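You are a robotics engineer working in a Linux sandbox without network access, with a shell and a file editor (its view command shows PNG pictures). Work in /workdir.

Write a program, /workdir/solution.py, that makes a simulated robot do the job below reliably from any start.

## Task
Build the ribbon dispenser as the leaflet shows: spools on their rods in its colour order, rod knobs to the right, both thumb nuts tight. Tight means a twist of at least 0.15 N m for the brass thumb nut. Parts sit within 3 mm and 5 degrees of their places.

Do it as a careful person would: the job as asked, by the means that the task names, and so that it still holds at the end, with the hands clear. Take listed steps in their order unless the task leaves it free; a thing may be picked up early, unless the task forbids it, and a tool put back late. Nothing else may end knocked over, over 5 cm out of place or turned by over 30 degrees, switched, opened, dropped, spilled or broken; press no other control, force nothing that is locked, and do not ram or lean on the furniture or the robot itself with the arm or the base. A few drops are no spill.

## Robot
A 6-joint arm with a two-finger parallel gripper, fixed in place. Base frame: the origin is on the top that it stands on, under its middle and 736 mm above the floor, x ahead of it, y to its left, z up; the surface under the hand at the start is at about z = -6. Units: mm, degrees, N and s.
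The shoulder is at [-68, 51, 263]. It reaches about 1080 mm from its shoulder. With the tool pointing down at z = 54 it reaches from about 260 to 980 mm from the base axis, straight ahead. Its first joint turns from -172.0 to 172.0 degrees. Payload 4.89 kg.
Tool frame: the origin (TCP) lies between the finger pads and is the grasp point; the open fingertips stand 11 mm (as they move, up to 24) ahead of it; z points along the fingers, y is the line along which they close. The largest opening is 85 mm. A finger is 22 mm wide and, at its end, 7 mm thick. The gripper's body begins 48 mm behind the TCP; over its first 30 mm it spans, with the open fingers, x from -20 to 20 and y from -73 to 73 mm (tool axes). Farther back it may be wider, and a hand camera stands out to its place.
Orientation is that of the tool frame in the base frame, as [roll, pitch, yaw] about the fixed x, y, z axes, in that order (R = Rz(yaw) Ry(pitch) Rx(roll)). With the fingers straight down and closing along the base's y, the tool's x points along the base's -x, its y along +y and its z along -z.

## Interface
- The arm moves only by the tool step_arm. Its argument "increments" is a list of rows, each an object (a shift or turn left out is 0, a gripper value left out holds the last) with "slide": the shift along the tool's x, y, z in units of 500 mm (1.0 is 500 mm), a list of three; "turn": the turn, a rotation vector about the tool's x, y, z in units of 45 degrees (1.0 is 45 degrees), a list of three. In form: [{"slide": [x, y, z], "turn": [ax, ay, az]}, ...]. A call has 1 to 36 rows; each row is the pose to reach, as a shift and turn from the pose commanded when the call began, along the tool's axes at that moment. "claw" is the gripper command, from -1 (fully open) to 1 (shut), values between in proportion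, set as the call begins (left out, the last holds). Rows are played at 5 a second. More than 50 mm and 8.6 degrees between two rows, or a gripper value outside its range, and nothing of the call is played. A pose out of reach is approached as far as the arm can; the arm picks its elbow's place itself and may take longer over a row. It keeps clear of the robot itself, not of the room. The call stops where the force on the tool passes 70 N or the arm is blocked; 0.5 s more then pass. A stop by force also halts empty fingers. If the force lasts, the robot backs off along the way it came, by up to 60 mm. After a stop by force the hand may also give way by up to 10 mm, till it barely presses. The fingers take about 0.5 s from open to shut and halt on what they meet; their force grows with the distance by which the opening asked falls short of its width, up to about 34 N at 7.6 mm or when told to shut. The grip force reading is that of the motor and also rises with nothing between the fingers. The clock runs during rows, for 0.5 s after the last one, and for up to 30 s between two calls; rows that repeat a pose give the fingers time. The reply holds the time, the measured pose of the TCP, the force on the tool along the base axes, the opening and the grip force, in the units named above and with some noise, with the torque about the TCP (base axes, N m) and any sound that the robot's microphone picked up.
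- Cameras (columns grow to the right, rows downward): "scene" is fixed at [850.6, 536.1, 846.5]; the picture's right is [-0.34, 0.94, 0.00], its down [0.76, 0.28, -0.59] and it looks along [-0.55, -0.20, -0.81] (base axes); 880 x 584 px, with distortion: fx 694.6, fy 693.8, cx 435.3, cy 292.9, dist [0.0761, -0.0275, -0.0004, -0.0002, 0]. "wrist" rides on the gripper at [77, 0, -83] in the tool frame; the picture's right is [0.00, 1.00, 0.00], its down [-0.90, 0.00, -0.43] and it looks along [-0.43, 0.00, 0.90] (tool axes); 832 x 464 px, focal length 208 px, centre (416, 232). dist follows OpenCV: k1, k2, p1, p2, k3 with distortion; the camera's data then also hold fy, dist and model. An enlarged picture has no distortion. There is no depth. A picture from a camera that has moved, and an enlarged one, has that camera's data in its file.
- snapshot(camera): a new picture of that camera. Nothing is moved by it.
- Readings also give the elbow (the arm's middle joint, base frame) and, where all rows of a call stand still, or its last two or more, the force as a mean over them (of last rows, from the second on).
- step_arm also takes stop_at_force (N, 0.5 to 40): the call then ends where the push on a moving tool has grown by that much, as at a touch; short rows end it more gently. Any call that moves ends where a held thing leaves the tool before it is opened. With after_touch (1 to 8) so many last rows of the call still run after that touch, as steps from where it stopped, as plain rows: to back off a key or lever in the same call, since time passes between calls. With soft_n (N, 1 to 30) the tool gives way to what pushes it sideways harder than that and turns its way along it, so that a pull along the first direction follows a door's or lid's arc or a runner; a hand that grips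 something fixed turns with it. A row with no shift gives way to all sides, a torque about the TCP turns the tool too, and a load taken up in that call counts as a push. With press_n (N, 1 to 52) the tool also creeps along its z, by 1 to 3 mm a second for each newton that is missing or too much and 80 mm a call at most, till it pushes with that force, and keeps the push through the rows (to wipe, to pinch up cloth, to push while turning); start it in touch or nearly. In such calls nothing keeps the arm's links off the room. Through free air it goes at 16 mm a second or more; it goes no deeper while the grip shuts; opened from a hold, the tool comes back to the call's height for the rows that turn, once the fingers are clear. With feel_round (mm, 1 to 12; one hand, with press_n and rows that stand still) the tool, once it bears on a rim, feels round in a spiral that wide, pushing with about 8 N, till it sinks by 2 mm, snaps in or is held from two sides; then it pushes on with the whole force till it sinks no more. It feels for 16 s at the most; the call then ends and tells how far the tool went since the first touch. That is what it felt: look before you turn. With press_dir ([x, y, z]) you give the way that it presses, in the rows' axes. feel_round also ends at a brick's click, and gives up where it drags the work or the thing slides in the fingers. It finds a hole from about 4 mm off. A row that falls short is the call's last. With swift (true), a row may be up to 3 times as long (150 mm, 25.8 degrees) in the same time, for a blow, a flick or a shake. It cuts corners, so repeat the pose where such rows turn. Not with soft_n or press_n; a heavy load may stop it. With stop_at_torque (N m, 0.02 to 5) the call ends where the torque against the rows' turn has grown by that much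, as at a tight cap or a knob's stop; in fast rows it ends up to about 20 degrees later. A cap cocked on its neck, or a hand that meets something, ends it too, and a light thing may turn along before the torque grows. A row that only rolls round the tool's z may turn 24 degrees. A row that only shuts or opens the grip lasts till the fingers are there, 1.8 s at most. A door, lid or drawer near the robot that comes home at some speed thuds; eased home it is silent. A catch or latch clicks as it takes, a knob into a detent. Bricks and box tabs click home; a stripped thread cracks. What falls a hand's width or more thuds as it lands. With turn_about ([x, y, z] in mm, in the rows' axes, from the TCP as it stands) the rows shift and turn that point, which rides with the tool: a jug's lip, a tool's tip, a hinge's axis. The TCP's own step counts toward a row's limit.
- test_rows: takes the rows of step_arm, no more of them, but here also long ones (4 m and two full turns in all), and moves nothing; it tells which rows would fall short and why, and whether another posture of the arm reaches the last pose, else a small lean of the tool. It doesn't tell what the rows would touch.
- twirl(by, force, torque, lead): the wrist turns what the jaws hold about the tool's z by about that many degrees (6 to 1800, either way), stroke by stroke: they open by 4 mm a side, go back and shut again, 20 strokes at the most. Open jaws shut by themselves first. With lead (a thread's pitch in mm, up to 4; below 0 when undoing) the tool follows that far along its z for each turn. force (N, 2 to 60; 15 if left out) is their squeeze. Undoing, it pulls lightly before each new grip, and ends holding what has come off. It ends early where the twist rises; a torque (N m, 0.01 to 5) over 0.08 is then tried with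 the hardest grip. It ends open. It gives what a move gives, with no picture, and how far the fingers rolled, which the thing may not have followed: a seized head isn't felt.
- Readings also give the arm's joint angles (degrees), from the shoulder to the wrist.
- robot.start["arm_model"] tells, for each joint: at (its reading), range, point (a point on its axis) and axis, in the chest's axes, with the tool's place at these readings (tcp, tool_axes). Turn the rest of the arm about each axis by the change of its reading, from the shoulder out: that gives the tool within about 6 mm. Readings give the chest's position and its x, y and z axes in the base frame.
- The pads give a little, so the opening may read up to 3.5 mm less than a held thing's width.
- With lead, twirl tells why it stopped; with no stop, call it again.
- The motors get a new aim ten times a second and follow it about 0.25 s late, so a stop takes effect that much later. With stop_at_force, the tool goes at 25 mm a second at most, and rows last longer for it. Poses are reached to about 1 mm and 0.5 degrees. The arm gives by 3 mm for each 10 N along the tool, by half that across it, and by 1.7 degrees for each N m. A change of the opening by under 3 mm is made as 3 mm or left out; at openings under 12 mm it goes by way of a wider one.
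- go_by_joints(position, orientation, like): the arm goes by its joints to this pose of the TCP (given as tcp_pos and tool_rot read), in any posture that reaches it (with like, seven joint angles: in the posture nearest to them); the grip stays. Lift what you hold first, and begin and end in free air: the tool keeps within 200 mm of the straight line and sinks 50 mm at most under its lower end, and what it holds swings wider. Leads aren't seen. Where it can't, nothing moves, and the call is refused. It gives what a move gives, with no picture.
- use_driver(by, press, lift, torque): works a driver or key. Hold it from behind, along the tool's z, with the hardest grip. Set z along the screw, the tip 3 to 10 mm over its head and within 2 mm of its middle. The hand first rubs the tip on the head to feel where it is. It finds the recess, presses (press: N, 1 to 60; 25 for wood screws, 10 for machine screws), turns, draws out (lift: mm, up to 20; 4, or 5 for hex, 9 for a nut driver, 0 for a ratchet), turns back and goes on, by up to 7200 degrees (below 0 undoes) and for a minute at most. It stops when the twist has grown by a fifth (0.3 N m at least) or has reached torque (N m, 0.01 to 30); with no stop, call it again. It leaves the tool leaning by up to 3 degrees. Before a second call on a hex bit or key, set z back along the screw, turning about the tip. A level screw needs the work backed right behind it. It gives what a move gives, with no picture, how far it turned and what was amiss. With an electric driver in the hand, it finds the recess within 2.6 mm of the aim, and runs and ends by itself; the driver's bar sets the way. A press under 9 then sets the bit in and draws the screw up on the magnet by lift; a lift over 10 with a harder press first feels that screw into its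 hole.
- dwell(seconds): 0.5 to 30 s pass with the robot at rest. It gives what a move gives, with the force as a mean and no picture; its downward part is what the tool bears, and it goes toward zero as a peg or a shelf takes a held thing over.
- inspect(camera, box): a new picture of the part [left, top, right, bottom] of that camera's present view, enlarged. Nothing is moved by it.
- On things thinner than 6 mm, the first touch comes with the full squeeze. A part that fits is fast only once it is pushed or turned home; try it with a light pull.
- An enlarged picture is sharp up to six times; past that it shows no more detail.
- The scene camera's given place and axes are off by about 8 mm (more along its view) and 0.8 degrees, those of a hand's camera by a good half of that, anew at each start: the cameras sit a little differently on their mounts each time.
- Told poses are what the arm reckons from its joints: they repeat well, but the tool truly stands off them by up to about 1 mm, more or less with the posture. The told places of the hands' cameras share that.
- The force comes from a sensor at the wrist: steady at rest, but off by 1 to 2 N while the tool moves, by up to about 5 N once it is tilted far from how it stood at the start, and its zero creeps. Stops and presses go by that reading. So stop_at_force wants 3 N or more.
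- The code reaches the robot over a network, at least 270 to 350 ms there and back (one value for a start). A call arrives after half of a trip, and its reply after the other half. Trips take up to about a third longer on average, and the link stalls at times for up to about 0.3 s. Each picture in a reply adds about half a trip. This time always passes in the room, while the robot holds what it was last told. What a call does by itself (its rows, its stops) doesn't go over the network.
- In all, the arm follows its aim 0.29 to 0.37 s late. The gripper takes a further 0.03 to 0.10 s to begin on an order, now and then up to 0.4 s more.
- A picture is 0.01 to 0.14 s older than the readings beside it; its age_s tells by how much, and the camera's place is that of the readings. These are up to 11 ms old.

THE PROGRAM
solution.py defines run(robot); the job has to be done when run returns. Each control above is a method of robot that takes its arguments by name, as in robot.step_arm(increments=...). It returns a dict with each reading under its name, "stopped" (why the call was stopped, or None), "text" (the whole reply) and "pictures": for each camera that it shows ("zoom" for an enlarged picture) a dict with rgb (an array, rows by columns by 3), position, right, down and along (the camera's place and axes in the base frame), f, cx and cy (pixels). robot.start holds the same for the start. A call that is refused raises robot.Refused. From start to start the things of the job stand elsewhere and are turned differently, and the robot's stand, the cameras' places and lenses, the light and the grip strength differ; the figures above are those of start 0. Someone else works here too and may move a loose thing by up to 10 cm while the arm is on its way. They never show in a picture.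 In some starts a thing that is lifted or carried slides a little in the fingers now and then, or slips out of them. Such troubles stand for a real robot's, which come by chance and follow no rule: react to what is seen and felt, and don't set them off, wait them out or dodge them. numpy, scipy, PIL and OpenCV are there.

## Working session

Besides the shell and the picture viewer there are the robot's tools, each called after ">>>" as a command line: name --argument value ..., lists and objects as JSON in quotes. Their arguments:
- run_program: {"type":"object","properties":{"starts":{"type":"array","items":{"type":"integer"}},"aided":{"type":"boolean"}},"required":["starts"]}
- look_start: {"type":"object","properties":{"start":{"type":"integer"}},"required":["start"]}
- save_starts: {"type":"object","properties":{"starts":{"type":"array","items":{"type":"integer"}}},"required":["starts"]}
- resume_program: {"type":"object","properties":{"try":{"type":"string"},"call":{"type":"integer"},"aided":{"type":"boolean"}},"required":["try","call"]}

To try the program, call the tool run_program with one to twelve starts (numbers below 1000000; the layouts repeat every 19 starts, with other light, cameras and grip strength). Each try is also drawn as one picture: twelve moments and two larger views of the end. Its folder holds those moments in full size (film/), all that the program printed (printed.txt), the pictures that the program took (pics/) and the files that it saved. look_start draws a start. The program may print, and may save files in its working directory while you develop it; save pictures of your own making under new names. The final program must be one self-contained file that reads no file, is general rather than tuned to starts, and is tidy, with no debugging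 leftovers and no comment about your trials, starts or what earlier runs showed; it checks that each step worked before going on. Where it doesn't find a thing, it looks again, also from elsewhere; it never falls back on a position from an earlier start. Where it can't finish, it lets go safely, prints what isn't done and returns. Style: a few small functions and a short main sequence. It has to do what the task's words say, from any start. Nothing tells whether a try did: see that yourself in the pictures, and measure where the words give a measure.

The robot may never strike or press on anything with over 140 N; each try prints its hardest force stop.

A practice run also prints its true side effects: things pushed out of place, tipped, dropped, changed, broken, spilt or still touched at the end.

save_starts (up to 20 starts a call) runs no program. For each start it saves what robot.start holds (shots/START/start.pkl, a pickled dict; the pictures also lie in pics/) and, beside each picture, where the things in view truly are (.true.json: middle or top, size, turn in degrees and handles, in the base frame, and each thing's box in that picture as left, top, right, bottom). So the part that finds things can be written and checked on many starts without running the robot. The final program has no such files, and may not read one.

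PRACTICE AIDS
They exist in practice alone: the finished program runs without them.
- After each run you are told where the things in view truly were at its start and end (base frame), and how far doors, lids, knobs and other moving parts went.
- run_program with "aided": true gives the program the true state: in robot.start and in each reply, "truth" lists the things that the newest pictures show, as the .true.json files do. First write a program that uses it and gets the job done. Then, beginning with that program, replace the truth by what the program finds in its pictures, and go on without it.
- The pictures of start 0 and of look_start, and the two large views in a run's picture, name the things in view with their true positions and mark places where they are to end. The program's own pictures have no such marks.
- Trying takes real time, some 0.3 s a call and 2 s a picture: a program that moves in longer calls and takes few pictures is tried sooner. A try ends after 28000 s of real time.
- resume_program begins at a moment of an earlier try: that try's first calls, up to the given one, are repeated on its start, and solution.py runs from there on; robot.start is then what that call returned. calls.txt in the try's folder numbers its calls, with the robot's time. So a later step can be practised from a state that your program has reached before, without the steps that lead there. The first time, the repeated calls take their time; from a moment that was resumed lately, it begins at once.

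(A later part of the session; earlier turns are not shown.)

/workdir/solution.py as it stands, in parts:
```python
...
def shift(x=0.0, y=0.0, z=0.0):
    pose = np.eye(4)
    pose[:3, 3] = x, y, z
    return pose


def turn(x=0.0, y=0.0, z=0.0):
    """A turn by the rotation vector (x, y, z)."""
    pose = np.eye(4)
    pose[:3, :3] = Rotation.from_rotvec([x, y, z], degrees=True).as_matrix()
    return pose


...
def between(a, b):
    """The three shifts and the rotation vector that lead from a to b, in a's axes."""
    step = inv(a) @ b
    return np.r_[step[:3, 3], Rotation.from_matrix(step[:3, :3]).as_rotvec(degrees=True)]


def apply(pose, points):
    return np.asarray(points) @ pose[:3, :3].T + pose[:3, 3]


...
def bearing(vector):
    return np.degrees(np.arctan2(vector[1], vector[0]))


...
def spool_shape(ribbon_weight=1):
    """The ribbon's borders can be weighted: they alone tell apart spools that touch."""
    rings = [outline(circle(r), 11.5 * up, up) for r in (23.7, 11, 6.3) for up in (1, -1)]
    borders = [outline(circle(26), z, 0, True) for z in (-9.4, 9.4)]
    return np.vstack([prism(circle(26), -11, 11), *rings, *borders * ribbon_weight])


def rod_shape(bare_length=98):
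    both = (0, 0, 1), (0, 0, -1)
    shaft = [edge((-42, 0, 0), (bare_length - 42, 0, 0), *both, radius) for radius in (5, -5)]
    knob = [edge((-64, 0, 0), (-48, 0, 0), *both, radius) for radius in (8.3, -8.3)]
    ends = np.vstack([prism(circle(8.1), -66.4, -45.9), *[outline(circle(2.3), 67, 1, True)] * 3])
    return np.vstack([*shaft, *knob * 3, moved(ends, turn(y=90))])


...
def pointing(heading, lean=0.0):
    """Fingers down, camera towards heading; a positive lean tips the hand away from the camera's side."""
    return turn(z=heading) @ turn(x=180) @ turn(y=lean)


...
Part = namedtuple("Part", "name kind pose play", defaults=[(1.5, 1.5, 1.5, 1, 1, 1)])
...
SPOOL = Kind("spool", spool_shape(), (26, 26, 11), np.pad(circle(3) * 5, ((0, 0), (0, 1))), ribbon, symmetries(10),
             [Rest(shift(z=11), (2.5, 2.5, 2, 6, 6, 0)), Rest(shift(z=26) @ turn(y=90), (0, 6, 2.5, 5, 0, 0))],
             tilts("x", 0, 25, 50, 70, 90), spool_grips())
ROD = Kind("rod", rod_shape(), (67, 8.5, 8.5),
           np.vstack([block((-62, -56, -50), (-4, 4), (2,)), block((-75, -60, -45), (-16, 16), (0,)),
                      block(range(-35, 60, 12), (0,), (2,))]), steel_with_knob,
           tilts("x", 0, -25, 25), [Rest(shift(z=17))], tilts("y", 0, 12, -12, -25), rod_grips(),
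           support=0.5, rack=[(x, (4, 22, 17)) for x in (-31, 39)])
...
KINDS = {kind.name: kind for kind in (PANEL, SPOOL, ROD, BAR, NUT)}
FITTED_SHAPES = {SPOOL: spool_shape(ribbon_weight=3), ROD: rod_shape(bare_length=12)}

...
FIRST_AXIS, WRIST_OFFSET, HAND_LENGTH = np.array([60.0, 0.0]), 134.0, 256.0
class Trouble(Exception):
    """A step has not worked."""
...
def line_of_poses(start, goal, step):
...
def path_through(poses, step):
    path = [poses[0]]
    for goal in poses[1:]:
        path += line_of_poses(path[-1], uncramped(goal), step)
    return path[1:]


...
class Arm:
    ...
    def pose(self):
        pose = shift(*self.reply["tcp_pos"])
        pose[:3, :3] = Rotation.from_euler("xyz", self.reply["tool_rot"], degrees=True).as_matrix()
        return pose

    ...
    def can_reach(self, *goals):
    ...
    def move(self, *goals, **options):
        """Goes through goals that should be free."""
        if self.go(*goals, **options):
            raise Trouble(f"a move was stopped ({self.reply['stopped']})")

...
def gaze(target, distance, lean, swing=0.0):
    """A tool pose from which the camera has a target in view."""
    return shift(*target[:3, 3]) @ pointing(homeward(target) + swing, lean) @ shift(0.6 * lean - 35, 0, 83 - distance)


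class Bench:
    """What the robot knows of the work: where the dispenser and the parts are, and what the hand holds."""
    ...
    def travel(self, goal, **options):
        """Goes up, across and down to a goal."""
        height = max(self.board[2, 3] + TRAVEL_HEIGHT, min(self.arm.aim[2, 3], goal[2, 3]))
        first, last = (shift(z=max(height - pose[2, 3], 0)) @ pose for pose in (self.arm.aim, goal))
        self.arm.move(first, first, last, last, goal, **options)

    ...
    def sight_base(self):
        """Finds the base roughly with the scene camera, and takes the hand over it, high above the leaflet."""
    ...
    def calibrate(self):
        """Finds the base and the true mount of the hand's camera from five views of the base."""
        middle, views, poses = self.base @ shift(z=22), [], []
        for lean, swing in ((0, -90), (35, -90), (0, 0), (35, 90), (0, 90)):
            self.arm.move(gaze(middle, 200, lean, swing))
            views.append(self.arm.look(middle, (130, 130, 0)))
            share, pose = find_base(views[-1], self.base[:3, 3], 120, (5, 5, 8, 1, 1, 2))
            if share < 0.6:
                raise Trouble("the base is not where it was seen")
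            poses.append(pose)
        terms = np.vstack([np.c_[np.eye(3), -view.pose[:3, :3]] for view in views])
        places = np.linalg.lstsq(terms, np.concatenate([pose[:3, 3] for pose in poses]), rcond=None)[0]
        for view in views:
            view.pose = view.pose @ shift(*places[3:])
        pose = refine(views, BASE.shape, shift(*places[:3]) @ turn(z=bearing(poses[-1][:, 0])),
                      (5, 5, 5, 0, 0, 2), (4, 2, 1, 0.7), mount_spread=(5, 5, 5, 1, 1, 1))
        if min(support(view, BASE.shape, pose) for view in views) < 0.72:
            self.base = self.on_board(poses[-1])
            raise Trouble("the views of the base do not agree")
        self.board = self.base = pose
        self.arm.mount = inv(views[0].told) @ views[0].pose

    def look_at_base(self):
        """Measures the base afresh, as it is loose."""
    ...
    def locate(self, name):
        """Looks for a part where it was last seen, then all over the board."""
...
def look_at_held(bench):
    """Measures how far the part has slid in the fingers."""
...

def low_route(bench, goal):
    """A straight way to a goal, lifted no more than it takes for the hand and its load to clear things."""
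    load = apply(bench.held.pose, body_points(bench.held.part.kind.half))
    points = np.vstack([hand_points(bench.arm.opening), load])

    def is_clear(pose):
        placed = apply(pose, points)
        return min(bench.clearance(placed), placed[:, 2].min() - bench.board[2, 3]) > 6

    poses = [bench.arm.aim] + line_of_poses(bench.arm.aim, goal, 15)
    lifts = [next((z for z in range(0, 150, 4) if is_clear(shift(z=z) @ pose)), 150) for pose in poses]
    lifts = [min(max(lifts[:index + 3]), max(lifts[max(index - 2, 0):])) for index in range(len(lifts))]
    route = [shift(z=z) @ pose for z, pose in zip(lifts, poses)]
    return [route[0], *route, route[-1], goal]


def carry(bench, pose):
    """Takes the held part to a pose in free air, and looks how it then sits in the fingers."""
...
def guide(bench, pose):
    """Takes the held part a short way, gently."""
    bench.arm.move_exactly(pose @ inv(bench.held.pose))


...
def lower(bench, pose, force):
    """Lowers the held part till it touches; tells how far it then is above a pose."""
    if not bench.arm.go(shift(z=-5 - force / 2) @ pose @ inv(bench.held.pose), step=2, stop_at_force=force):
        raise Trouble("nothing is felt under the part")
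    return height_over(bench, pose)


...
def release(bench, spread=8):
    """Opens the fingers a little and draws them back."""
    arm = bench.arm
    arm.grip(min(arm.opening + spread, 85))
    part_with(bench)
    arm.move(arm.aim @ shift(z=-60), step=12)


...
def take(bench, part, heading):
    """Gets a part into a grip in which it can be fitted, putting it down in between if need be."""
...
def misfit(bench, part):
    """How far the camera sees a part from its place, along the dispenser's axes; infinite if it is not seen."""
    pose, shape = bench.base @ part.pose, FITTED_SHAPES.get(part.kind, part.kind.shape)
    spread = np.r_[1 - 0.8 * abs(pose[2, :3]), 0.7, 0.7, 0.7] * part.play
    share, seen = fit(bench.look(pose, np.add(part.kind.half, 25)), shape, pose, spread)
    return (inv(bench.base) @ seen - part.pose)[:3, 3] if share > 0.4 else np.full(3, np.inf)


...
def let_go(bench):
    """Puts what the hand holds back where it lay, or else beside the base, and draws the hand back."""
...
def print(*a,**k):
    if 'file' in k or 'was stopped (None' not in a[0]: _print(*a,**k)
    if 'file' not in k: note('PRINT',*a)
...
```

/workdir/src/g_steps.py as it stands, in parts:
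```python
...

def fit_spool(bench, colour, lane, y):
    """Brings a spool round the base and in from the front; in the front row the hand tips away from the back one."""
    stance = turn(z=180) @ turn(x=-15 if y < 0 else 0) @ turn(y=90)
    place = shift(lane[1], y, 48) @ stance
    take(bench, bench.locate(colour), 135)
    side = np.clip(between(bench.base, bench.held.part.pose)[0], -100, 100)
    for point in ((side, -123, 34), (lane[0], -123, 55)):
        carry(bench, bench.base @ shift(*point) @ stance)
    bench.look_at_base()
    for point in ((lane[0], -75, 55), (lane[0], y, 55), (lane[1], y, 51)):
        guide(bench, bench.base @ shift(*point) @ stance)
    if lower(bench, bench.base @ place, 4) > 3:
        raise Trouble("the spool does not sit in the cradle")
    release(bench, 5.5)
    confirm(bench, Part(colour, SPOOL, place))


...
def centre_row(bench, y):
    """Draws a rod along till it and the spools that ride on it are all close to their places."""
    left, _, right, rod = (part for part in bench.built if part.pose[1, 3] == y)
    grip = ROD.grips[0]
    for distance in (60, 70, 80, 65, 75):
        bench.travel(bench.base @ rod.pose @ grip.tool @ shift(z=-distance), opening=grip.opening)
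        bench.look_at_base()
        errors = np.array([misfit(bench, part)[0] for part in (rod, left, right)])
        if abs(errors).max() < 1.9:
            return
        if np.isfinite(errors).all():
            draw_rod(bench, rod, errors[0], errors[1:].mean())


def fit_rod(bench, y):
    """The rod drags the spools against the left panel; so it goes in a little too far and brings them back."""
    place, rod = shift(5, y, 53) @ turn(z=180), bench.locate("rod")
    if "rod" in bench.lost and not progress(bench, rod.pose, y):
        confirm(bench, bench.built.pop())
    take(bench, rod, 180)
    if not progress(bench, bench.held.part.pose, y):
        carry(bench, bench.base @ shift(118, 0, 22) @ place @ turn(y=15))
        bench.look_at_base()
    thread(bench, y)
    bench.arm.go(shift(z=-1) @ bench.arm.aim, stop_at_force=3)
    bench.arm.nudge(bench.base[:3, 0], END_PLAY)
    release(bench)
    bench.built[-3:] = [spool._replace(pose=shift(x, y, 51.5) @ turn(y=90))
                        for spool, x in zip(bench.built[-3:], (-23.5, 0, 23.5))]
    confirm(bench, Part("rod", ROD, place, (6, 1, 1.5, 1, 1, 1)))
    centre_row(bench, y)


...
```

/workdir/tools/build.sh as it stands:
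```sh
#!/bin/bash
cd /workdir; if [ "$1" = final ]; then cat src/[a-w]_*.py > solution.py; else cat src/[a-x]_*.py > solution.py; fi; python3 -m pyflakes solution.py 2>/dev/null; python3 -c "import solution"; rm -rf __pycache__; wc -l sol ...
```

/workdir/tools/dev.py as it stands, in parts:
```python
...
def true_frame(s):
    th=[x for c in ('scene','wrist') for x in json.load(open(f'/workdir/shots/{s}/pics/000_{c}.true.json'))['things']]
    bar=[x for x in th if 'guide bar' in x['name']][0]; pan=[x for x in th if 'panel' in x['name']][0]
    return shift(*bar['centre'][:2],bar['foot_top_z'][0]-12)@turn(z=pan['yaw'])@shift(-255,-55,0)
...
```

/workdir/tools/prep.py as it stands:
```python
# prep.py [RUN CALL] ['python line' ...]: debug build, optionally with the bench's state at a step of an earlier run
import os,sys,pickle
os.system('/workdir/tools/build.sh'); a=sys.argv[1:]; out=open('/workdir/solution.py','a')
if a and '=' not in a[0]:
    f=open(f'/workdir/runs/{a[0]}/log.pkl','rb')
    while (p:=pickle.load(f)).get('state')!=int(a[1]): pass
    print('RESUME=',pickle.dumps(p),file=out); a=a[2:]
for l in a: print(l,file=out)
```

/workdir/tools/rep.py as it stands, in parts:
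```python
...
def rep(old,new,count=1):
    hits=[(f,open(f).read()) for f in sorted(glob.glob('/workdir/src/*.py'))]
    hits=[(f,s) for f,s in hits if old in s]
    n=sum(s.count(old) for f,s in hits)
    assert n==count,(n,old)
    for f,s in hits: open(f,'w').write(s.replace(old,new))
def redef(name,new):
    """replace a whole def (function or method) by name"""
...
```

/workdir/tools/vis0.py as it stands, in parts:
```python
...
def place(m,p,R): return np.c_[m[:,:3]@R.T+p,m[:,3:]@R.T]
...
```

```bash
cd /workdir && cp -r src /tmp/src_v4 && cat tools/rep.py && python3 - <<'E'
exec(open('tools/rep.py').read())
rep('''FITTED_SHAPES = {SPOOL: spool_shape(ribbon_weight=3), ROD: rod_shape(bare_length=12)}''',
'''# How some parts look once they are fitted, and the share of these edges that a picture has to show.
FITTED = {SPOOL: (spool_shape(ribbon_weight=3), 0.6), ROD: (rod_shape(bare_length=12), 0.4)}''')
rep('''    pose, shape = bench.base @ part.pose, FITTED_SHAPES.get(part.kind, part.kind.shape)
''','''    pose, (shape, least) = bench.base @ part.pose, FITTED.get(part.kind, (part.kind.shape, 0.4))
''')
rep('''[:3, 3] if share > 0.4 else np.full(3, np.inf)''','''[:3, 3] if share > least else np.full(3, np.inf)''')
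redef('confirm','''def is_seated(bench, part, tolerance):
    """Tells whether a part is seen at its place, from here or else from above."""
    if norm(misfit(bench, part)) < tolerance:
        return True
    bench.travel(gaze(bench.base @ part.pose, 170, 10), opening=85)
    bench.look_at_base()
    return norm(misfit(bench, part)) < tolerance


def confirm(bench, part):
    """Counts a part as built if it is seen at its place."""
    bench.lost[part.name] = bench.base @ part.pose
    if not is_seated(bench, part, 3.5):
        raise Trouble(f"the {part.kind.name} does not sit at its place")
    bench.built.append(part)
    del bench.lost[part.name]
''')
rep('''def low_route(bench, goal):
    """A straight way to a goal, lifted''','''def low_route(bench, goals):
    """A straight way through goals, lifted''')
rep('''    poses = [bench.arm.aim] + line_of_poses(bench.arm.aim, goal, 15)
''','''    poses = [bench.arm.aim] + path_through((bench.arm.aim, *goals), 15)
''')
rep('''route[-1], goal]''','''route[-1], goals[-1]]''')
redef('carry','''def carry(bench, *poses):
    """Takes the held part to the last of these poses, in free air, and looks how it then sits in the fingers."""
    route = low_route(bench, [pose @ inv(bench.held.pose) for pose in poses])
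    if bench.arm.can_reach(*route):
        bench.arm.move(*route, step=16)
    else:
        bench.travel(route[-1], step=25)
    look_at_held(bench)
''')
redef('fit_spool','''def row_at(bench, y):
    return [part for part in bench.built if part.pose[1, 3] == y]


def check_cradle(bench, spools):
    """Makes sure that spools still lie in their cradle; if one does not, takes out those that came after it."""
    for spool in spools:
        if not is_seated(bench, spool._replace(play=(1.5, 1.5, 3, 1, 1, 1)), 7):
            while (last := bench.built.pop()) is not spool:
                bench.lost[last.name] = bench.base @ last.pose
                take(bench, bench.locate(last.name), 180)
                let_go(bench)
            bench.lost[spool.name] = bench.base @ spool.pose
            raise Trouble(f"the {spool.name} spool has left its place")


def fit_spool(bench, colour, lane, y):
    """Brings a spool round the base and in from the front; in the front row the hand tips away from the back one."""
    def at(*point):
        return bench.base @ shift(*point) @ stance

    stance = turn(z=180) @ turn(x=-15 if y < 0 else 0) @ turn(y=90)
    take(bench, bench.locate(colour), 135)
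    side = np.clip(between(bench.base, bench.held.part.pose)[0], -100, 100)
    carry(bench, at(side, -123, 34), at(lane[0], -123, 55), at(lane[0], -75, 55))
    bench.look_at_base()
    for point in ((lane[0], -70, 55), (lane[0], y, 55), (lane[1], y, 51)):
        guide(bench, at(*point))
    if lower(bench, at(lane[1], y, 48), 4) > 3:
        raise Trouble("the spool does not sit in the cradle")
    release(bench, 5.5)
    confirm(bench, Part(colour, SPOOL, shift(lane[1], y, 48) @ stance))
    check_cradle(bench, row_at(bench, y)[:-1])
''')
rep('''    left, _, right, rod = (part for part in bench.built if part.pose[1, 3] == y)
''','''    left, _, right, rod = row_at(bench, y)
''')
rep('''        confirm(bench, bench.built.pop())
''','''        check_cradle(bench, row_at(bench, y))
''')
rep('''from five views of the base."""''','''from several views of the base."""''')
rep('''        for lean, swing in ((0, -90), (35, -90), (0, 0), (35, 90), (0, 90)):
            self.arm.move(gaze(middle, 200, lean, swing))
''','''        for lean, swing, *aside in ((0, -90), (35, -90), (0, -90, 130), (0, 0, 0, -130), (0, 0), (35, 90), (0, 90, 130)):
            self.arm.move(gaze(middle @ shift(*aside), 200, lean, swing))
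''')
E
grep -n -A14 "^def fit_spool" /tmp/src_v3/g_steps.py; grep -n -A14 "^def fit_spool" runs/043_start1007/solution.py; python3 tools/prep.py UPTO=1
```

```text
import glob
def rep(old,new,count=1):
    hits=[(f,open(f).read()) for f in sorted(glob.glob('/workdir/src/*.py'))]
    hits=[(f,s) for f,s in hits if old in s]
    n=sum(s.count(old) for f,s in hits)
    assert n==count,(n,old)
    for f,s in hits: open(f,'w').write(s.replace(old,new))
def redef(name,new):
    """replace a whole def (function or method) by name"""
    import re
    n=0
    for f in sorted(glob.glob('/workdir/src/[a-w]*.py')):
        s=open(f).read(); m=re.search(r'^( *)def '+name+r'\(',s,re.M)
        if not m: continue
        ind=len(m.group(1)); lines=s[m.start():].split('\n'); k=1
        while k<len(lines) and (not lines[k].strip() or len(lines[k])-len(lines[k].lstrip())>ind): k+=1
        j=k
        while not lines[k-1].strip(): k-=1
        if not new: out=s[:m.start()]+'\n'.join(lines[j:])
        else: out=s[:m.start()]+new.strip('\n')+'\n'+'\n'.join(lines[k:])
        open(f,'w').write(out.rstrip('\n')+'\n'); n+=1
    assert n==1,(n,name)
34:def fit_spool(bench, colour, lane, y):
35-    """Brings a spool in from the front; in the front row the hand is tipped away from the back one."""
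36-    stance = turn(z=180) @ turn(x=-15 if y < 0 else 0) @ turn(y=90)
37-    place = shift(lane[1], y, 48) @ stance
38-    take(bench, bench.locate(colour), 135)
39-    carry(bench, bench.base @ shift(lane[0] / 2, -105, 56) @ stance)
40-    bench.look_at_base()
41-    for point in ((lane[0], -75, 55), (lane[0], y, 55), (lane[1], y, 51)):
42-        guide(bench, bench.base @ shift(*point) @ stance)
43-    if lower(bench, bench.base @ place, 4) > 3:
44-        raise Trouble("the spool does not sit in the cradle")
45-    release(bench, 5.5)
46-    confirm(bench, Part(colour, SPOOL, place))
47-
48-
1244:def fit_spool(bench, colour, lane, y):
1245-    """Brings a spool in from the front; in the front row the hand is tipped away from the back one."""
1246-    stance = turn(z=180) @ turn(x=-15 if y < 0 else 0) @ turn(y=90)
1247-    place = shift(lane[1], y, 48) @ stance
1248-    take(bench, bench.locate(colour), 135)
1249-    carry(bench, bench.base @ shift(lane[0] / 2, -105, 56) @ stance)
1250-    bench.look_at_base()
1251-    for point in ((lane[0], -75, 55), (lane[0], y, 55), (lane[1], y, 51)):
1252-        guide(bench, bench.base @ shift(*point) @ stance)
1253-    if lower(bench, bench.base @ place, 4) > 3:
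1254-        raise Trouble("the spool does not sit in the cradle")
1255-    release(bench, 5.5)
1256-    confirm(bench, Part(colour, SPOOL, place))
1257-
1258-
1602 solution.py
```

```bash
cd /workdir && python3 - <<'E'
exec(open('tools/rep.py').read())
rep("at(side, -123, 34), at(lane[0], -123, 55), at(lane[0], -75, 55))","at(side, -123, 34), at(lane[0] / 2, -123, 55), at(lane[0] / 2, -105, 56))")
rep("((lane[0], -70, 55), (lane[0], y, 55)","((lane[0], -75, 55), (lane[0], y, 55)")
E
python3 tools/prep.py 046_start3000 195 UPTO=6
```

```text
1602 solution.py
```

>>> resume_program --try "046_start3000" --call 195

```text
start 3000: the program ran to its end; ended at 1044 s after 260 calls; force stops 0; side effects: none; picture: runs/048_start3000/film.png
truly, at the start (base frame, mm): green side panel middle [318.0, 121.0, 32.0], turned -5.0 degrees; green side panel middle [373.0, 116.0, 32.0], turned -5.0 degrees; spool rod middle [660.0, 80.0, 17.0], turned 175.0 degrees; spool rod middle [715.0, 75.0, 17.0], turned 175.0 degrees; pink ribbon spool middle [277.0, 4.0, 11.0], turned -5.0 degrees; red ribbon spool middle [739.0, -54.0, 11.0], turned -5.0 degrees; yellow ribbon spool middle [617.0, -122.0, 11.0], turned -122.0 degrees; teal ribbon spool middle [281.0, -139.0, 10.0], turned -92.0 degrees; purple ribbon spool middle [644.0, -45.0, 11.0], turned -5.0 degrees; blue ribbon spool middle [366.0, -74.0, 11.0], turned 66.0 degrees; guide bar middle [771.0, 74.0, 17.0], turned 85.0 degrees; brass thumb nut middle [448.0, -96.0, 8.0], turned 44.0 degrees; brass thumb nut middle [548.0, -136.0, 8.0], turned 98.0 degrees; dispenser base middle [512.0, 42.0, 25.0], turned -5.0 degrees; cream work board middle [509.0, 18.0, 5.0], turned -5.0 degrees
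truly, at the end (base frame, mm): green side panel middle [473.0, 63.0, 38.0], turned -5.0 degrees; green side panel middle [554.0, 56.0, 38.0], turned -6.0 degrees; spool rod middle [521.0, 89.0, 53.0], turned -95.0 degrees; spool rod middle [715.0, 75.0, 17.0], turned 175.0 degrees; pink ribbon spool middle [277.0, 4.0, 11.0], turned -5.0 degrees; red ribbon spool middle [739.0, -54.0, 11.0], turned -5.0 degrees; yellow ribbon spool middle [617.0, -127.0, 11.0], turned -120.0 degrees; teal ribbon spool middle [494.0, 92.0, 51.0], turned 85.0 degrees; purple ribbon spool middle [516.0, 90.0, 51.0], turned -95.0 degrees; blue ribbon spool middle [538.0, 87.0, 51.0], turned 85.0 degrees; guide bar middle [771.0, 74.0, 17.0], turned 85.0 degrees; brass thumb nut middle [448.0, -96.0, 8.0], turned 44.0 degrees; brass thumb nut middle [548.0, -136.0, 8.0], turned 98.0 degrees; dispenser base middle [512.0, 42.0, 25.0], turned -5.0 degrees; cream work board middle [509.0, 18.0, 5.0], turned -5.0 degrees; leaflet middle [536.0, 338.0, 127.0], turned 5.0 degrees
blue spool: the teal spool has left its place.
teal spool: a move was stopped (stopped in row 8: the force on the tool changed by as much as was asked; the commanded pose now lies on the row's line, as far along as the tool got).
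The dispenser is built.
```

```bash
cd /workdir && f=runs/048_start3000/debug.txt; grep "STEP\|PRINT\|misfit\|EXAMINE\|PICK\|SURVEY" $f | cut -c1-140; grep -B14 "PRINT teal spool: a move" $f | cut -c1-140
```

```text
STEP fit_spool blue 47 4 call None
  SURVEY v0 blue[-137 -129] pink[-230  -60] nut[ -51 -144]
  PICK blue grip 1 [-131.8 -133.9   25.7] [130.7  34.1  29.3   0. ]
  PICK blue grip 0 [-140.  -150.    40.5] [84.8 -0.  -0.  -0. ]
  FIT v8 misfit<is_seated 1.00 [20.5 46.4 48. ] d [-0.1  0.7  1.4 -0.   1.   0. ] 
  FIT v9 misfit<is_seated 0.44 [-23.6  44.9  48. ] d [-0.   2.3 -1.6 -0.4 -0.2  0. ] 
  FIT v11 misfit<is_seated 0.47 [-27.9  47.   48. ] d [-0.   0.1  3.5  0.2  0.2  0. ] 
  SURVEY v12 rod[145  51]
  EXAMINE v13 blue [21. 47. 48.] h-0 [-1.  0.  0.] true
  PICK blue grip 0 [21.4 46.7 62.4] [174.7   0.   -0.    0. ]
  SURVEY v19 rod[145  51] blue^[  -2 -142]
  EXAMINE v20 purple [-2. 46. 48.] h0 [-1.  0.  0.] true
  PICK purple grip 0 [-2.5 45.8 62.9] [175.2   0.   -0.    0. ]
PRINT blue spool: the teal spool has left its place.
STEP fit_spool teal 47 2 call 292
  SURVEY v26 nut[ -51 -144] purple^[-100  -55]
  EXAMINE v27 teal [-24. -13.  48.] h4 [-1.  0.  0.] true
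  PICK teal grip 0 [-23.8 -12.8  63. ] [179.   0.  -0.   0.]
PRINT teal spool: a move was stopped (stopped in row 8: the force on the tool changed by as much as was asked; the commanded pose now lies o
STEP fit_spool teal 47 2 call 311
  SURVEY v31 yellow[ 123 -160] nut[  54 -175] nut[ -50 -145] purple^[-100  -56] blue^[  -2 -144]
  EXAMINE v32 teal [-24. -13.  48.] h4 [-1.  0.  0.] true
  PICK teal grip 0 [-23.3 -20.1  61. ] [179.2  30.   -0.4   0. ]
  FIT v39 misfit<is_seated 1.00 [-23.6  47.2  48.3] d [-0.1 -0.3 -1.  -0.1  0.6 -0. ] 
STEP fit_spool purple 47 3 call 340
  SURVEY v40 nut[ -51 -144] pink[-230  -60] purple^[-100  -57] blue^[  -2 -149]
  EXAMINE v41 purple [-101.  -55.   27.] h-0 [-1.  0.  0.] true
  PICK purple grip 0 [-100.9  -55.1   41.7] [174.5   0.   -0.    0. ]
  FIT v48 misfit<is_seated 0.97 [-3.1 47.  48.2] d [-0.1  0.1  0.8 -0.1  0.9 -0. ] 
  FIT v49 misfit<is_seated 0.92 [-25.3  47.1  48.2] d [-0.1 -0.  -0.1 -0.4  0.7 -0. ] 
STEP fit_spool blue 47 4 call 370
  SURVEY v50 nut[ -51 -145] yellow[ 121 -160] nut[  53 -174] rod[144  50] blue^[  -3 -150]
  EXAMINE v51 blue [  -3. -149.   29.] h-0 [-1.  0.  0.] true
  PICK blue grip 0 [  -3.  -149.3   43.1] [174.6   0.   -0.    0. ]
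  FIT v58 misfit<is_seated 1.00 [19.8 47.  48. ] d [-0.   0.1  1.9 -0.3  0.8 -0. ] 
  FIT v59 misfit<is_seated 0.94 [-25.4  47.   48.1] d [-0.1  0.1  0.  -0.2  0.4 -0. ] 
  FIT v60 misfit<is_seated 0.96 [-3.2 47.  48.1] d [-0.2  0.1  0.8 -0.   0.8  0. ] 
STEP fit_rod 47 5 call 403
  SURVEY v61 bar[255  55] rod[145  51] red[236 -77] rod[199  51]
  PICK rod grip 0 [144.6 -13.8  31.1] [84.8 19.9 -1.8  0. ]
  FIT v66 misfit<is_seated 0.83 [ 4.7 47.1 52.7] d [-0.4 -0.5 -0.1 -0.   0.  -0. ] 
  FIT v68 misfit<centre_row 0.83 [ 4.8 47.1 52.8] d [ 0.1 -0.2 -0.1 -0.   0.  -0.2] 
  FIT v69 misfit<centre_row 0.91 [-22.   47.2  51.5] d [-0.1  0.3  1.6 -0.   0.8 -0. ] 
  FIT v70 misfit<centre_row 0.84 [22.2 46.9 51.5] d [-0.2  0.  -1.2 -0.2  0.2 -0. ] 
  FIT v72 misfit<centre_row 0.85 [ 4.9 47.3 52.7] d [ 0.2 -0.2 -0.1 -0.   0.1 -0.2] 
  FIT v73 misfit<centre_row 0.91 [-21.9  47.4  51.4] d [-0.1  0.3  1.5 -0.1  0.9 -0. ] 
  FIT v74 misfit<centre_row 0.88 [22.4 47.6 51.5] d [-0.2  0.5 -1.2 -0.   0.1  0. ] 
STEP inspect_work 6 call 443
  FIT v76 misfit<inspect_work 0.94 [40.5 17.  37.2] d [-0.2  0.2 -0.1  0.1  0.2 -0.1] 
  FIT v77 misfit<inspect_work 0.91 [-40.9  16.9  37.1] d [-0.1 -0.3 -0.2 -0.2  0.3 -0.1] 
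  FIT v78 misfit<inspect_work 0.86 [-22.   47.2  51.4] d [-0.1  0.4  1.7 -0.3  0.1 -0. ] 
  FIT v79 misfit<inspect_work 0.72 [-0.1 46.6 51.4] d [-0.1 -0.2  0.1 -0.1 -0.1 -0. ] 
  FIT v80 misfit<inspect_work 0.85 [22.3 46.9 51.4] d [-0.1  0.1 -1.   0.3 -0.1 -0. ] 
  FIT v81 misfit<inspect_work 0.85 [ 4.7 47.2 52.8] d [ 0.1 -0.3  0.  -0.  -0.3 -0.2] 
PRINT The dispenser is built.
    #291 t657 grip<release [-101.3  -50.5  101.5] F [-0.7 -0.3 -0.3] Tz -0.03 op 73.2 
    #292 t660 release<let_go [-101.5  -50.3  161.7] F [-0.8 -0.2 -0.1] Tz -0.02 op 73.2 
STEP fit_spool teal 47 2 call 292
    #294 t664 travel<views_of [ 66.4  46.6 242.1] F [-1.1 -0.5  0.3] Tz -0.05 op 85.2 
  SURVEY v26 nut[ -51 -144] purple^[-100  -55]
    #297 t672 travel<views_of [ 21.8  46.6 163.8] F [-0.5 -0.1  0.5] Tz 0.0 op 85.2 
    #300 t675 travel<views_of [ 73.7  46.2 136.2] F [-0.8 -0.9  0.9] Tz -0.07 op 85.2 
    #303 t681 travel<views_of [-24.6 -48.7 112.2] F [-2.1 -1.4  1.2] Tz -0.2 op 85.2 
  EXAMINE v27 teal [-24. -13.  48.] h4 [-1.  0.  0.] true
  PICK teal grip 0 [-23.8 -12.8  63. ] [179.   0.  -0.   0.]
    #306 t710 travel<hover_over [-23.8 -12.7 118.1] F [-0.9 -0.1  0.4] Tz 0.0 op 72.5 
  FIT v30 hover_over<pick 0.97 [-24.2 -12.8  48.6] d [-0.1 -0.  -0.3  0.1 -0.4 -0. ] 
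    #308 t712 pick<pick [-24.5 -13.4 113. ] F [-0.6 -0.1  0.4] Tz 0.01 op 72.5 
    #309 t714 move_exactly<pick [-23.6 -13.4  82.7] F [-0.8 -0.5  1.3] Tz 0.0 op 72.5 STOP
PRINT teal spool: a move was stopped (stopped in row 8: the force on the tool changed by as much as was asked; the commanded pose now lies o
```

```bash
cd /workdir && python3 - <<'E'
exec(open('tools/dev.py').read())
for s in range(19):
    try: T=true_frame(s)
    except Exception as e: print(s,'?'); continue
    print(s,T[:2,3].round(),round(norm(T[:2,3]-FIRST_AXIS)),round(bearing(T[:,0])),'robot in W',apply(inv(T),(60,0,0))[:2].round())
E
python3 tools/prep.py; cat >> solution.py <<'E'
def run(robot):
    b=Bench(robot); b.sight_base(); b.calibrate(); B=b.board; out=[]
    t=[t for t in b.arm.robot.last['truth'] if 'base' in t['name']][0]
    print('err',between(shift(*t['centre'])@shift(z=-25)@turn(z=t['yaw']),B),'mount',between(np.eye(4),b.arm.mount).round(2).tolist())
    for goal in (shift(0,-105,70)@pointing(180),shift(180,47,105)@pointing(180,35),shift(89,-13,123)@pointing(180,20),shift(40,17,90)@pointing(270),shift(-50,-70,90)@pointing(300)):
        b.travel(B@goal); b.look_at_base(); out.append(between(B,b.base)[:2])
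    print(*out)
E
```

```text
0 [320. 451.] 521 42 robot in W [-496. -161.]
1 [269. 469.] 513 48 robot in W [-488. -158.]
2 [320. 453.] 522 43 robot in W [-499. -154.]
3 [532. 127.] 489 3 robot in W [-478. -102.]
4 [227. 494.] 522 52 robot in W [-492. -172.]
5 [260. 482.] 522 48 robot in W [-492. -174.]
6 [251. 489.] 525 52 robot in W [-503. -150.]
7 [ 442. -297.] 484 -48 robot in W [-477.  -85.]
8 [548. 142.] 508 1 robot in W [-490. -133.]
9 [238. 493.] 524 52 robot in W [-498. -163.]
10 [533. 159.] 499 5 robot in W [-485. -117.]
11 [255. 472.] 511 49 robot in W [-485. -163.]
12 [280. 461.] 511 47 robot in W [-487. -153.]
13 [553.  81.] 500 -2 robot in W [-490.  -98.]
14 [333. 442.] 519 41 robot in W [-496. -155.]
15 [542. 150.] 505 5 robot in W [-493. -107.]
16 [551. 114.] 504 -1 robot in W [-489. -123.]
17 [512.  41.] 454 -5 robot in W [-447.  -81.]
18 [324. 437.] 511 40 robot in W [-483. -165.]
1602 solution.py
```

>>> run_program --starts '[3012,1007,1108,216,321,1129]' --aided true

```text
start 3012: the program ran to its end; ended at 67 s after 28 calls; force stops 0; side effects: none; picture: runs/049_start3012/film.png
truly, at the start (base frame, mm): green side panel middle [328.0, 201.0, 36.0], turned 5.0 degrees; green side panel middle [383.0, 206.0, 36.0], turned 5.0 degrees; spool rod middle [672.0, 223.0, 21.0], turned -175.0 degrees; spool rod middle [727.0, 227.0, 21.0], turned -175.0 degrees; pink ribbon spool middle [309.0, 79.0, 15.0], turned 5.0 degrees; red ribbon spool middle [773.0, 105.0, 15.0], turned 5.0 degrees; yellow ribbon spool middle [653.0, 11.0, 15.0], turned 159.0 degrees; teal ribbon spool middle [420.0, -55.0, 14.0], turned -9.0 degrees; purple ribbon spool middle [679.0, 97.0, 15.0], turned 5.0 degrees; blue ribbon spool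 middle [398.0, 92.0, 15.0], turned 5.0 degrees; guide bar middle [782.0, 236.0, 21.0], turned 95.0 degrees; brass thumb nut middle [467.0, 24.0, 12.0], turned -123.0 degrees; brass thumb nut middle [571.0, 42.0, 12.0], turned -106.0 degrees; cream work board middle [535.0, 134.0, 9.0], turned 5.0 degrees; dispenser base middle [533.0, 159.0, 29.0], turned 5.0 degrees
truly, at the end (base frame, mm): green side panel middle [328.0, 201.0, 36.0], turned 5.0 degrees; green side panel middle [383.0, 206.0, 36.0], turned 5.0 degrees; spool rod middle [672.0, 223.0, 21.0], turned -175.0 degrees; spool rod middle [727.0, 227.0, 21.0], turned -175.0 degrees; pink ribbon spool middle [309.0, 79.0, 15.0], turned 5.0 degrees; red ribbon spool middle [773.0, 105.0, 15.0], turned 5.0 degrees; yellow ribbon spool middle [653.0, 11.0, 15.0], turned 159.0 degrees; teal ribbon spool middle [420.0, -55.0, 14.0], turned -9.0 degrees; purple ribbon spool middle [679.0, 97.0, 15.0], turned 5.0 degrees; blue ribbon spool middle [398.0, 92.0, 15.0], turned 5.0 degrees; guide bar middle [782.0, 236.0, 21.0], turned 95.0 degrees; brass thumb nut middle [467.0, 24.0, 12.0], turned -123.0 degrees; brass thumb nut middle [530.0, 2.0, 12.0], turned -105.0 degrees; cream work board middle [535.0, 134.0, 9.0], turned 5.0 degrees; dispenser base middle [533.0, 159.0, 29.0], turned 5.0 degrees; leaflet middle [567.0, 455.0, 131.0], turned 4.0 degrees
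err [ 0.3  0.7  0.5  0.   0.  -0. ] mount [1.41, 1.08, 8.76, -0.27, -0.61, 0.24]
[-0.3 -0.3] [-0.8  0.2] [-0.5 -0. ] [ 0.2 -0.2] [ 0.5 -0.2]

start 1007: the program ran to its end; ended at 66 s after 28 calls; force stops 0; side effects: none; picture: runs/049_start1007/film.png
truly, at the start (base frame, mm): green side panel middle [134.0, 359.0, 30.0], turned 42.0 degrees; green side panel middle [174.0, 396.0, 30.0], turned 42.0 degrees; spool rod middle [394.0, 585.0, 15.0], turned -138.0 degrees; spool rod middle [434.0, 622.0, 15.0], turned -138.0 degrees; pink ribbon spool middle [192.0, 251.0, 9.0], turned 42.0 degrees; red ribbon spool middle [546.0, 553.0, 9.0], turned 42.0 degrees; yellow ribbon spool middle [529.0, 423.0, 9.0], turned 42.0 degrees; teal ribbon spool middle [338.0, 204.0, 9.0], turned -118.0 degrees; purple ribbon spool middle [476.0, 489.0, 9.0], turned 42.0 degrees; blue ribbon spool middle [255.0, 315.0, 9.0], turned 42.0 degrees; guide bar middle [473.0, 663.0, 15.0], turned 132.0 degrees; brass thumb nut middle [358.0, 281.0, 6.0], turned 78.0 degrees; brass thumb nut middle [398.0, 350.0, 6.0], turned -116.0 degrees; dispenser base middle [322.0, 450.0, 23.0], turned 42.0 degrees; cream work board middle [339.0, 432.0, 3.0], turned 42.0 degrees; leaflet middle [100.0, 621.0, 125.0], turned 38.0 degrees
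truly, at the end (base frame, mm): green side panel middle [134.0, 359.0, 30.0], turned 42.0 degrees; green side panel middle [174.0, 396.0, 30.0], turned 42.0 degrees; spool rod middle [394.0, 585.0, 15.0], turned -138.0 degrees; spool rod middle [434.0, 622.0, 15.0], turned -138.0 degrees; pink ribbon spool middle [192.0, 251.0, 9.0], turned 42.0 degrees; red ribbon spool middle [546.0, 553.0, 9.0], turned 42.0 degrees; yellow ribbon spool middle [529.0, 423.0, 9.0], turned 42.0 degrees; teal ribbon spool middle [338.0, 204.0, 9.0], turned -118.0 degrees; purple ribbon spool middle [476.0, 489.0, 9.0], turned 42.0 degrees; blue ribbon spool middle [255.0, 315.0, 9.0], turned 42.0 degrees; guide bar middle [473.0, 663.0, 15.0], turned 132.0 degrees; brass thumb nut middle [358.0, 281.0, 6.0], turned 78.0 degrees; brass thumb nut middle [398.0, 350.0, 6.0], turned -116.0 degrees; cream work board middle [339.0, 432.0, 3.0], turned 42.0 degrees; dispenser base middle [322.0, 450.0, 23.0], turned 42.0 degrees; leaflet middle [100.0, 621.0, 125.0], turned 38.0 degrees
err [-0.6  0.7 -0.3  0.   0.   0.5] mount [1.73, 0.91, 0.58, -0.41, 0.11, -0.16]
[-0.2 -0.1] [-0.1  0.1] [-0.1  0.1] [-0.4 -0.1] [-0.2  0.2]

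start 1108: the program ran to its end; ended at 66 s after 28 calls; force stops 0; side effects: none; picture: runs/049_start1108/film.png
truly, at the start (base frame, mm): green side panel middle [318.0, 206.0, 37.0], turned 7.0 degrees; green side panel middle [372.0, 212.0, 37.0], turned 7.0 degrees; spool rod middle [661.0, 238.0, 22.0], turned -173.0 degrees; spool rod middle [715.0, 244.0, 22.0], turned -173.0 degrees; pink ribbon spool middle [302.0, 83.0, 16.0], turned 7.0 degrees; red ribbon spool middle [756.0, 103.0, 16.0], turned -110.0 degrees; yellow ribbon spool middle [676.0, 27.0, 16.0], turned 7.0 degrees; teal ribbon spool middle [380.0, -36.0, 16.0], turned 148.0 degrees; purple ribbon spool middle [671.0, 112.0, 16.0], turned 7.0 degrees; blue ribbon spool middle [388.0, 59.0, 16.0], turned 120.0 degrees; guide bar middle [770.0, 255.0, 22.0], turned 97.0 degrees; brass thumb nut middle [506.0, 17.0, 13.0], turned 7.0 degrees; brass thumb nut middle [576.0, 25.0, 13.0], turned 7.0 degrees; leaflet middle [493.0, 454.0, 132.0], turned 10.0 degrees; dispenser base middle [523.0, 170.0, 30.0], turned 7.0 degrees; cream work board middle [526.0, 145.0, 10.0], turned 7.0 degrees
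truly, at the end (base frame, mm): green side panel middle [318.0, 206.0, 37.0], turned 7.0 degrees; green side panel middle [372.0, 212.0, 37.0], turned 7.0 degrees; spool rod middle [661.0, 238.0, 22.0], turned -173.0 degrees; spool rod middle [715.0, 244.0, 22.0], turned -173.0 degrees; pink ribbon spool middle [302.0, 83.0, 16.0], turned 7.0 degrees; red ribbon spool middle [756.0, 103.0, 16.0], turned -110.0 degrees; yellow ribbon spool middle [676.0, 27.0, 16.0], turned 7.0 degrees; teal ribbon spool middle [380.0, -36.0, 16.0], turned 148.0 degrees; purple ribbon spool middle [671.0, 112.0, 16.0], turned 7.0 degrees; blue ribbon spool middle [388.0, 59.0, 16.0], turned 120.0 degrees; guide bar middle [770.0, 255.0, 22.0], turned 97.0 degrees; brass thumb nut middle [506.0, 17.0, 13.0], turned 7.0 degrees; brass thumb nut middle [576.0, 25.0, 13.0], turned 7.0 degrees; cream work board middle [526.0, 145.0, 10.0], turned 7.0 degrees; dispenser base middle [523.0, 170.0, 30.0], turned 7.0 degrees; leaflet middle [493.0, 454.0, 132.0], turned 10.0 degrees
err [-0.7  0.1  0.5  0.   0.  -0.2] mount [-1.35, 2.09, -1.87, -0.41, -0.56, 0.04]
[-0.  -0.2] [-0.3  0.1] [ 0.3 -0.1] [ 0.1 -0.3] [ 0.2 -0. ]

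start 216: the program ran to its end; ended at 71 s after 28 calls; force stops 0; side effects: none; picture: runs/049_start216/film.png
truly, at the start (base frame, mm): green side panel middle [350.0, -111.0, 38.0], turned -48.0 degrees; green side panel middle [388.0, -151.0, 38.0], turned -48.0 degrees; spool rod middle [576.0, -371.0, 23.0], turned 132.0 degrees; spool rod middle [614.0, -411.0, 23.0], turned 132.0 degrees; pink ribbon spool middle [242.0, -170.0, 17.0], turned -48.0 degrees; red ribbon spool middle [545.0, -523.0, 17.0], turned -48.0 degrees; yellow ribbon spool middle [414.0, -506.0, 17.0], turned -48.0 degrees; teal ribbon spool middle [217.0, -297.0, 17.0], turned 18.0 degrees; purple ribbon spool middle [481.0, -453.0, 17.0], turned -48.0 degrees; blue ribbon spool middle [306.0, -233.0, 17.0], turned -48.0 degrees; guide bar middle [654.0, -450.0, 23.0], turned 42.0 degrees; brass thumb nut middle [290.0, -349.0, 14.0], turned -132.0 degrees; brass thumb nut middle [394.0, -438.0, 14.0], turned 46.0 degrees; dispenser base middle [441.0, -299.0, 31.0], turned -48.0 degrees; cream work board middle [423.0, -316.0, 11.0], turned -48.0 degrees
truly, at the end (base frame, mm): green side panel middle [350.0, -111.0, 38.0], turned -48.0 degrees; green side panel middle [388.0, -151.0, 38.0], turned -48.0 degrees; spool rod middle [576.0, -371.0, 23.0], turned 132.0 degrees; spool rod middle [614.0, -411.0, 23.0], turned 132.0 degrees; pink ribbon spool middle [242.0, -170.0, 17.0], turned -48.0 degrees; red ribbon spool middle [545.0, -523.0, 17.0], turned -48.0 degrees; yellow ribbon spool middle [414.0, -506.0, 17.0], turned -48.0 degrees; teal ribbon spool middle [217.0, -297.0, 17.0], turned 18.0 degrees; purple ribbon spool middle [481.0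, -453.0, 17.0], turned -48.0 degrees; blue ribbon spool middle [306.0, -233.0, 17.0], turned -48.0 degrees; guide bar middle [654.0, -450.0, 23.0], turned 42.0 degrees; brass thumb nut middle [290.0, -349.0, 14.0], turned -132.0 degrees; brass thumb nut middle [394.0, -438.0, 14.0], turned 46.0 degrees; cream work board middle [423.0, -316.0, 11.0], turned -48.0 degrees; dispenser base middle [441.0, -299.0, 31.0], turned -48.0 degrees; leaflet middle [597.0, -40.0, 133.0], turned -46.0 degrees
err [-0.1  0.1 -0.1  0.   0.   0.5] mount [2.39, -0.94, 1.5, -0.38, 0.1, -0.39]
[ 0.2 -0. ] [-0.4  0.3] [-0.3  0.2] [ 0.2 -0.1] [0.1 0.4]

start 321: the program ran to its end; ended at 68 s after 28 calls; force stops 0; side effects: none; picture: runs/049_start321/film.png
truly, at the start (base frame, mm): green side panel middle [318.0, 121.0, 35.0], turned -5.0 degrees; green side panel middle [373.0, 116.0, 35.0], turned -5.0 degrees; spool rod middle [660.0, 80.0, 21.0], turned 175.0 degrees; spool rod middle [715.0, 75.0, 21.0], turned 175.0 degrees; pink ribbon spool middle [277.0, 4.0, 15.0], turned -5.0 degrees; red ribbon spool middle [739.0, -54.0, 15.0], turned -5.0 degrees; yellow ribbon spool middle [617.0, -122.0, 15.0], turned -122.0 degrees; teal ribbon spool middle [281.0, -138.0, 14.0], turned -92.0 degrees; purple ribbon spool middle [644.0, -45.0, 15.0], turned -5.0 degrees; blue ribbon spool middle [366.0, -73.0, 15.0], turned 66.0 degrees; guide bar middle [771.0, 74.0, 20.0], turned 85.0 degrees; brass thumb nut middle [448.0, -96.0, 11.0], turned 44.0 degrees; brass thumb nut middle [548.0, -135.0, 11.0], turned 98.0 degrees; dispenser base middle [512.0, 43.0, 29.0], turned -5.0 degrees; cream work board middle [509.0, 18.0, 9.0], turned -5.0 degrees
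truly, at the end (base frame, mm): green side panel middle [318.0, 121.0, 35.0], turned -5.0 degrees; green side panel middle [373.0, 116.0, 35.0], turned -5.0 degrees; spool rod middle [660.0, 80.0, 21.0], turned 175.0 degrees; spool rod middle [715.0, 75.0, 21.0], turned 175.0 degrees; pink ribbon spool middle [277.0, 4.0, 15.0], turned -5.0 degrees; red ribbon spool middle [739.0, -54.0, 15.0], turned -5.0 degrees; yellow ribbon spool middle [617.0, -122.0, 15.0], turned -122.0 degrees; teal ribbon spool middle [281.0, -138.0, 14.0], turned -92.0 degrees; purple ribbon spool middle [644.0, -45.0, 15.0], turned -5.0 degrees; blue ribbon spool middle [366.0, -73.0, 15.0], turned 66.0 degrees; guide bar middle [771.0, 74.0, 20.0], turned 85.0 degrees; brass thumb nut middle [448.0, -96.0, 11.0], turned 44.0 degrees; brass thumb nut middle [548.0, -135.0, 11.0], turned 98.0 degrees; cream work board middle [509.0, 18.0, 9.0], turned -5.0 degrees; dispenser base middle [512.0, 43.0, 29.0], turned -5.0 degrees; leaflet middle [536.0, 338.0, 130.0], turned 5.0 degrees
err [-0.4 -0.4 -0.5  0.   0.  -0.2] mount [1.71, -0.05, 1.1, -0.3, 0.25, 0.49]
[-0.1  0.1] [-0.4  0.1] [-0.2 -0.1] [-0.1 -0. ] [0.  0.1]

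start 1129: the program ran to its end; ended at 66 s after 28 calls; force stops 0; side effects: none; picture: runs/049_start1129/film.png
truly, at the start (base frame, mm): green side panel middle [347.0, 197.0, 30.0], turned 1.0 degrees; green side panel middle [402.0, 198.0, 30.0], turned 1.0 degrees; spool rod middle [692.0, 194.0, 15.0], turned -179.0 degrees; spool rod middle [747.0, 196.0, 15.0], turned -179.0 degrees; pink ribbon spool middle [320.0, 76.0, 9.0], turned 1.0 degrees; red ribbon spool middle [785.0, 70.0, 9.0], turned 1.0 degrees; yellow ribbon spool middle [687.0, -17.0, 9.0], turned 1.0 degrees; teal ribbon spool middle [413.0, -44.0, 9.0], turned 161.0 degrees; purple ribbon spool middle [690.0, 68.0, 9.0], turned 1.0 degrees; blue ribbon spool middle [399.0, 40.0, 9.0], turned 62.0 degrees; guide bar middle [802.0, 201.0, 15.0], turned 91.0 degrees; brass thumb nut middle [493.0, -11.0, 6.0], turned -99.0 degrees; brass thumb nut middle [586.0, -9.0, 6.0], turned 1.0 degrees; dispenser base middle [548.0, 141.0, 23.0], turned 1.0 degrees; cream work board middle [549.0, 116.0, 3.0], turned 1.0 degrees; leaflet middle [659.0, 408.0, 125.0], turned 2.0 degrees
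truly, at the end (base frame, mm): green side panel middle [347.0, 197.0, 30.0], turned 1.0 degrees; green side panel middle [402.0, 198.0, 30.0], turned 1.0 degrees; spool rod middle [692.0, 194.0, 15.0], turned -179.0 degrees; spool rod middle [747.0, 196.0, 15.0], turned -179.0 degrees; pink ribbon spool middle [320.0, 76.0, 9.0], turned 1.0 degrees; red ribbon spool middle [785.0, 70.0, 9.0], turned 1.0 degrees; yellow ribbon spool middle [687.0, -17.0, 9.0], turned 1.0 degrees; teal ribbon spool middle [413.0, -44.0, 9.0], turned 161.0 degrees; purple ribbon spool middle [690.0, 68.0, 9.0], turned 1.0 degrees; blue ribbon spool middle [399.0, 40.0, 9.0], turned 62.0 degrees; guide bar middle [802.0, 201.0, 15.0], turned 91.0 degrees; brass thumb nut middle [493.0, -11.0, 6.0], turned -99.0 degrees; brass thumb nut middle [586.0, -9.0, 6.0], turned 1.0 degrees; cream work board middle [549.0, 116.0, 3.0], turned 1.0 degrees; dispenser base middle [548.0, 141.0, 23.0], turned 1.0 degrees; leaflet middle [659.0, 408.0, 125.0], turned 2.0 degrees
err [ 0.3 -0.5  0.2  0.   0.   0.1] mount [2.17, -5.23, 4.47, -0.05, 0.11, 0.06]
[ 0.1 -0.1] [-0.6  0.2] [-0.1  0.1] [-0.  -0.1] [0.1 0.1]
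```

```bash
cd /workdir && tools/build.sh final; python3 -m pyflakes solution.py; awk 'length>120{print FILENAME": "FNR": "length}' solution.py; grep -n -i "debug\|trial\|truth\|pickle\|open(\|start [0-9]\|TODO\|earlier run" solution.py; grep -n "#" solution.py | grep -v "\-\-\-\-"; python3 - <<'E'
import ast,re
s=open('/workdir/solution.py').read(); t=ast.parse(s)
names=[n.name for n in ast.walk(t) if isinstance(n,(ast.FunctionDef,ast.ClassDef))]+[x.id for n in t.body if isinstance(n,ast.Assign) for tt in n.targets for x in ast.walk(tt) if isinstance(x,ast.Name)]
print([n for n in names if len(re.findall(r'\b'+n+r'\b',s))<2])
print([x%19 for x in (4007,4022,4042,4062,4082,4103,4111,4125,4152,4161,4184,4205)])
E
```

```text
1474 solution.py
solution.py: 874: 121
solution.py: 1037: 121
1442:    while (todo := list(steps())[len(bench.built):]) and tries[todo[0][0]] < TRIES:
1443:        title, step, arguments = todo[0]
1452:    return [title for title, *_ in todo]
71:# A shape is a table of points on edges: place, direction, the normals of the two faces that meet
72:# there and, for the outline of a round shaft, its signed radius.
198:# Colour tests take hue, saturation and brightness at a kind's spots, for one pose or many.
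232:# A way of lying: its pose over the board, and how far a first guess at it may be off, in the part's axes.
234:# A way of holding: the tool's pose, the width held, the opening on the way there and the pose in which
235:# it puts the part down. A grip with which the part cannot be fitted names the one to take then.
245:    half: tuple                 # half its size
246:    spots: np.ndarray           # where its colours are read
247:    looks: object               # the test of those colours
248:    twins: list                 # the turns that leave it as it is
249:    rests: list                 # how it is laid out
250:    tilts: tuple = ()           # at which to look for it once it has fallen
252:    support: float = 0.55       # the share of its edges that a picture has to show
253:    rack: tuple = ()            # the blocks on which it is laid out: their x and half size
336:# How some parts look once they are fitted, and the share of these edges that a picture has to show.
805:        self.board = self.base = None       # the dispenser's frame, as first seen and now
807:        self.built = []                     # parts with their poses in the dispenser's frame
809:        self.lost = {}                      # by name, where a part was last if it fell or was missed
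810:        self.upset = set()                  # the names of parts that may no longer lie as they were laid out
811:        self.failed_grips = []              # tool poses that were chosen but have not given a hold
964:# The part as it lay, the grip on it, its pose in the tool frame and its edges as the camera sees them.
1221:ROWS = {47: ("teal", "purple", "blue"), -13: ("pink", "red", "yellow")}    # by y, from left to right
1222:SPOOL_LANES = (-18, -24.5), (5, -1.5), (23, 22.5)                          # x on the way down and at rest
1224:            (-11, 50.2, 4.5), (-19, 51.2, 3), (-30, 54.3, 0), (-65.7, 54.3, 0))   # tip: x, z, slope
1225:ROD_FEELERS = (0, -1.5), (0, 1.5), (0, -3), (0, 3), (1.5, -0.5), (-1.5, -0.5), (0, 4.5), (0, -4.5)  # y, z
1226:END_PLAY = 3.8                                                             # between a centred row and a panel
1401:        arm.move(shift(z=8) @ arm.aim)      # the open fingers have to pass over a panel's corner
['run']
[17, 13, 14, 15, 16, 18, 7, 2, 10, 0, 4, 6]
python3.13: No module named pyflakes
grep: warning: stray \ before -
grep: warning: stray \ before -
grep: warning: stray \ before -
```

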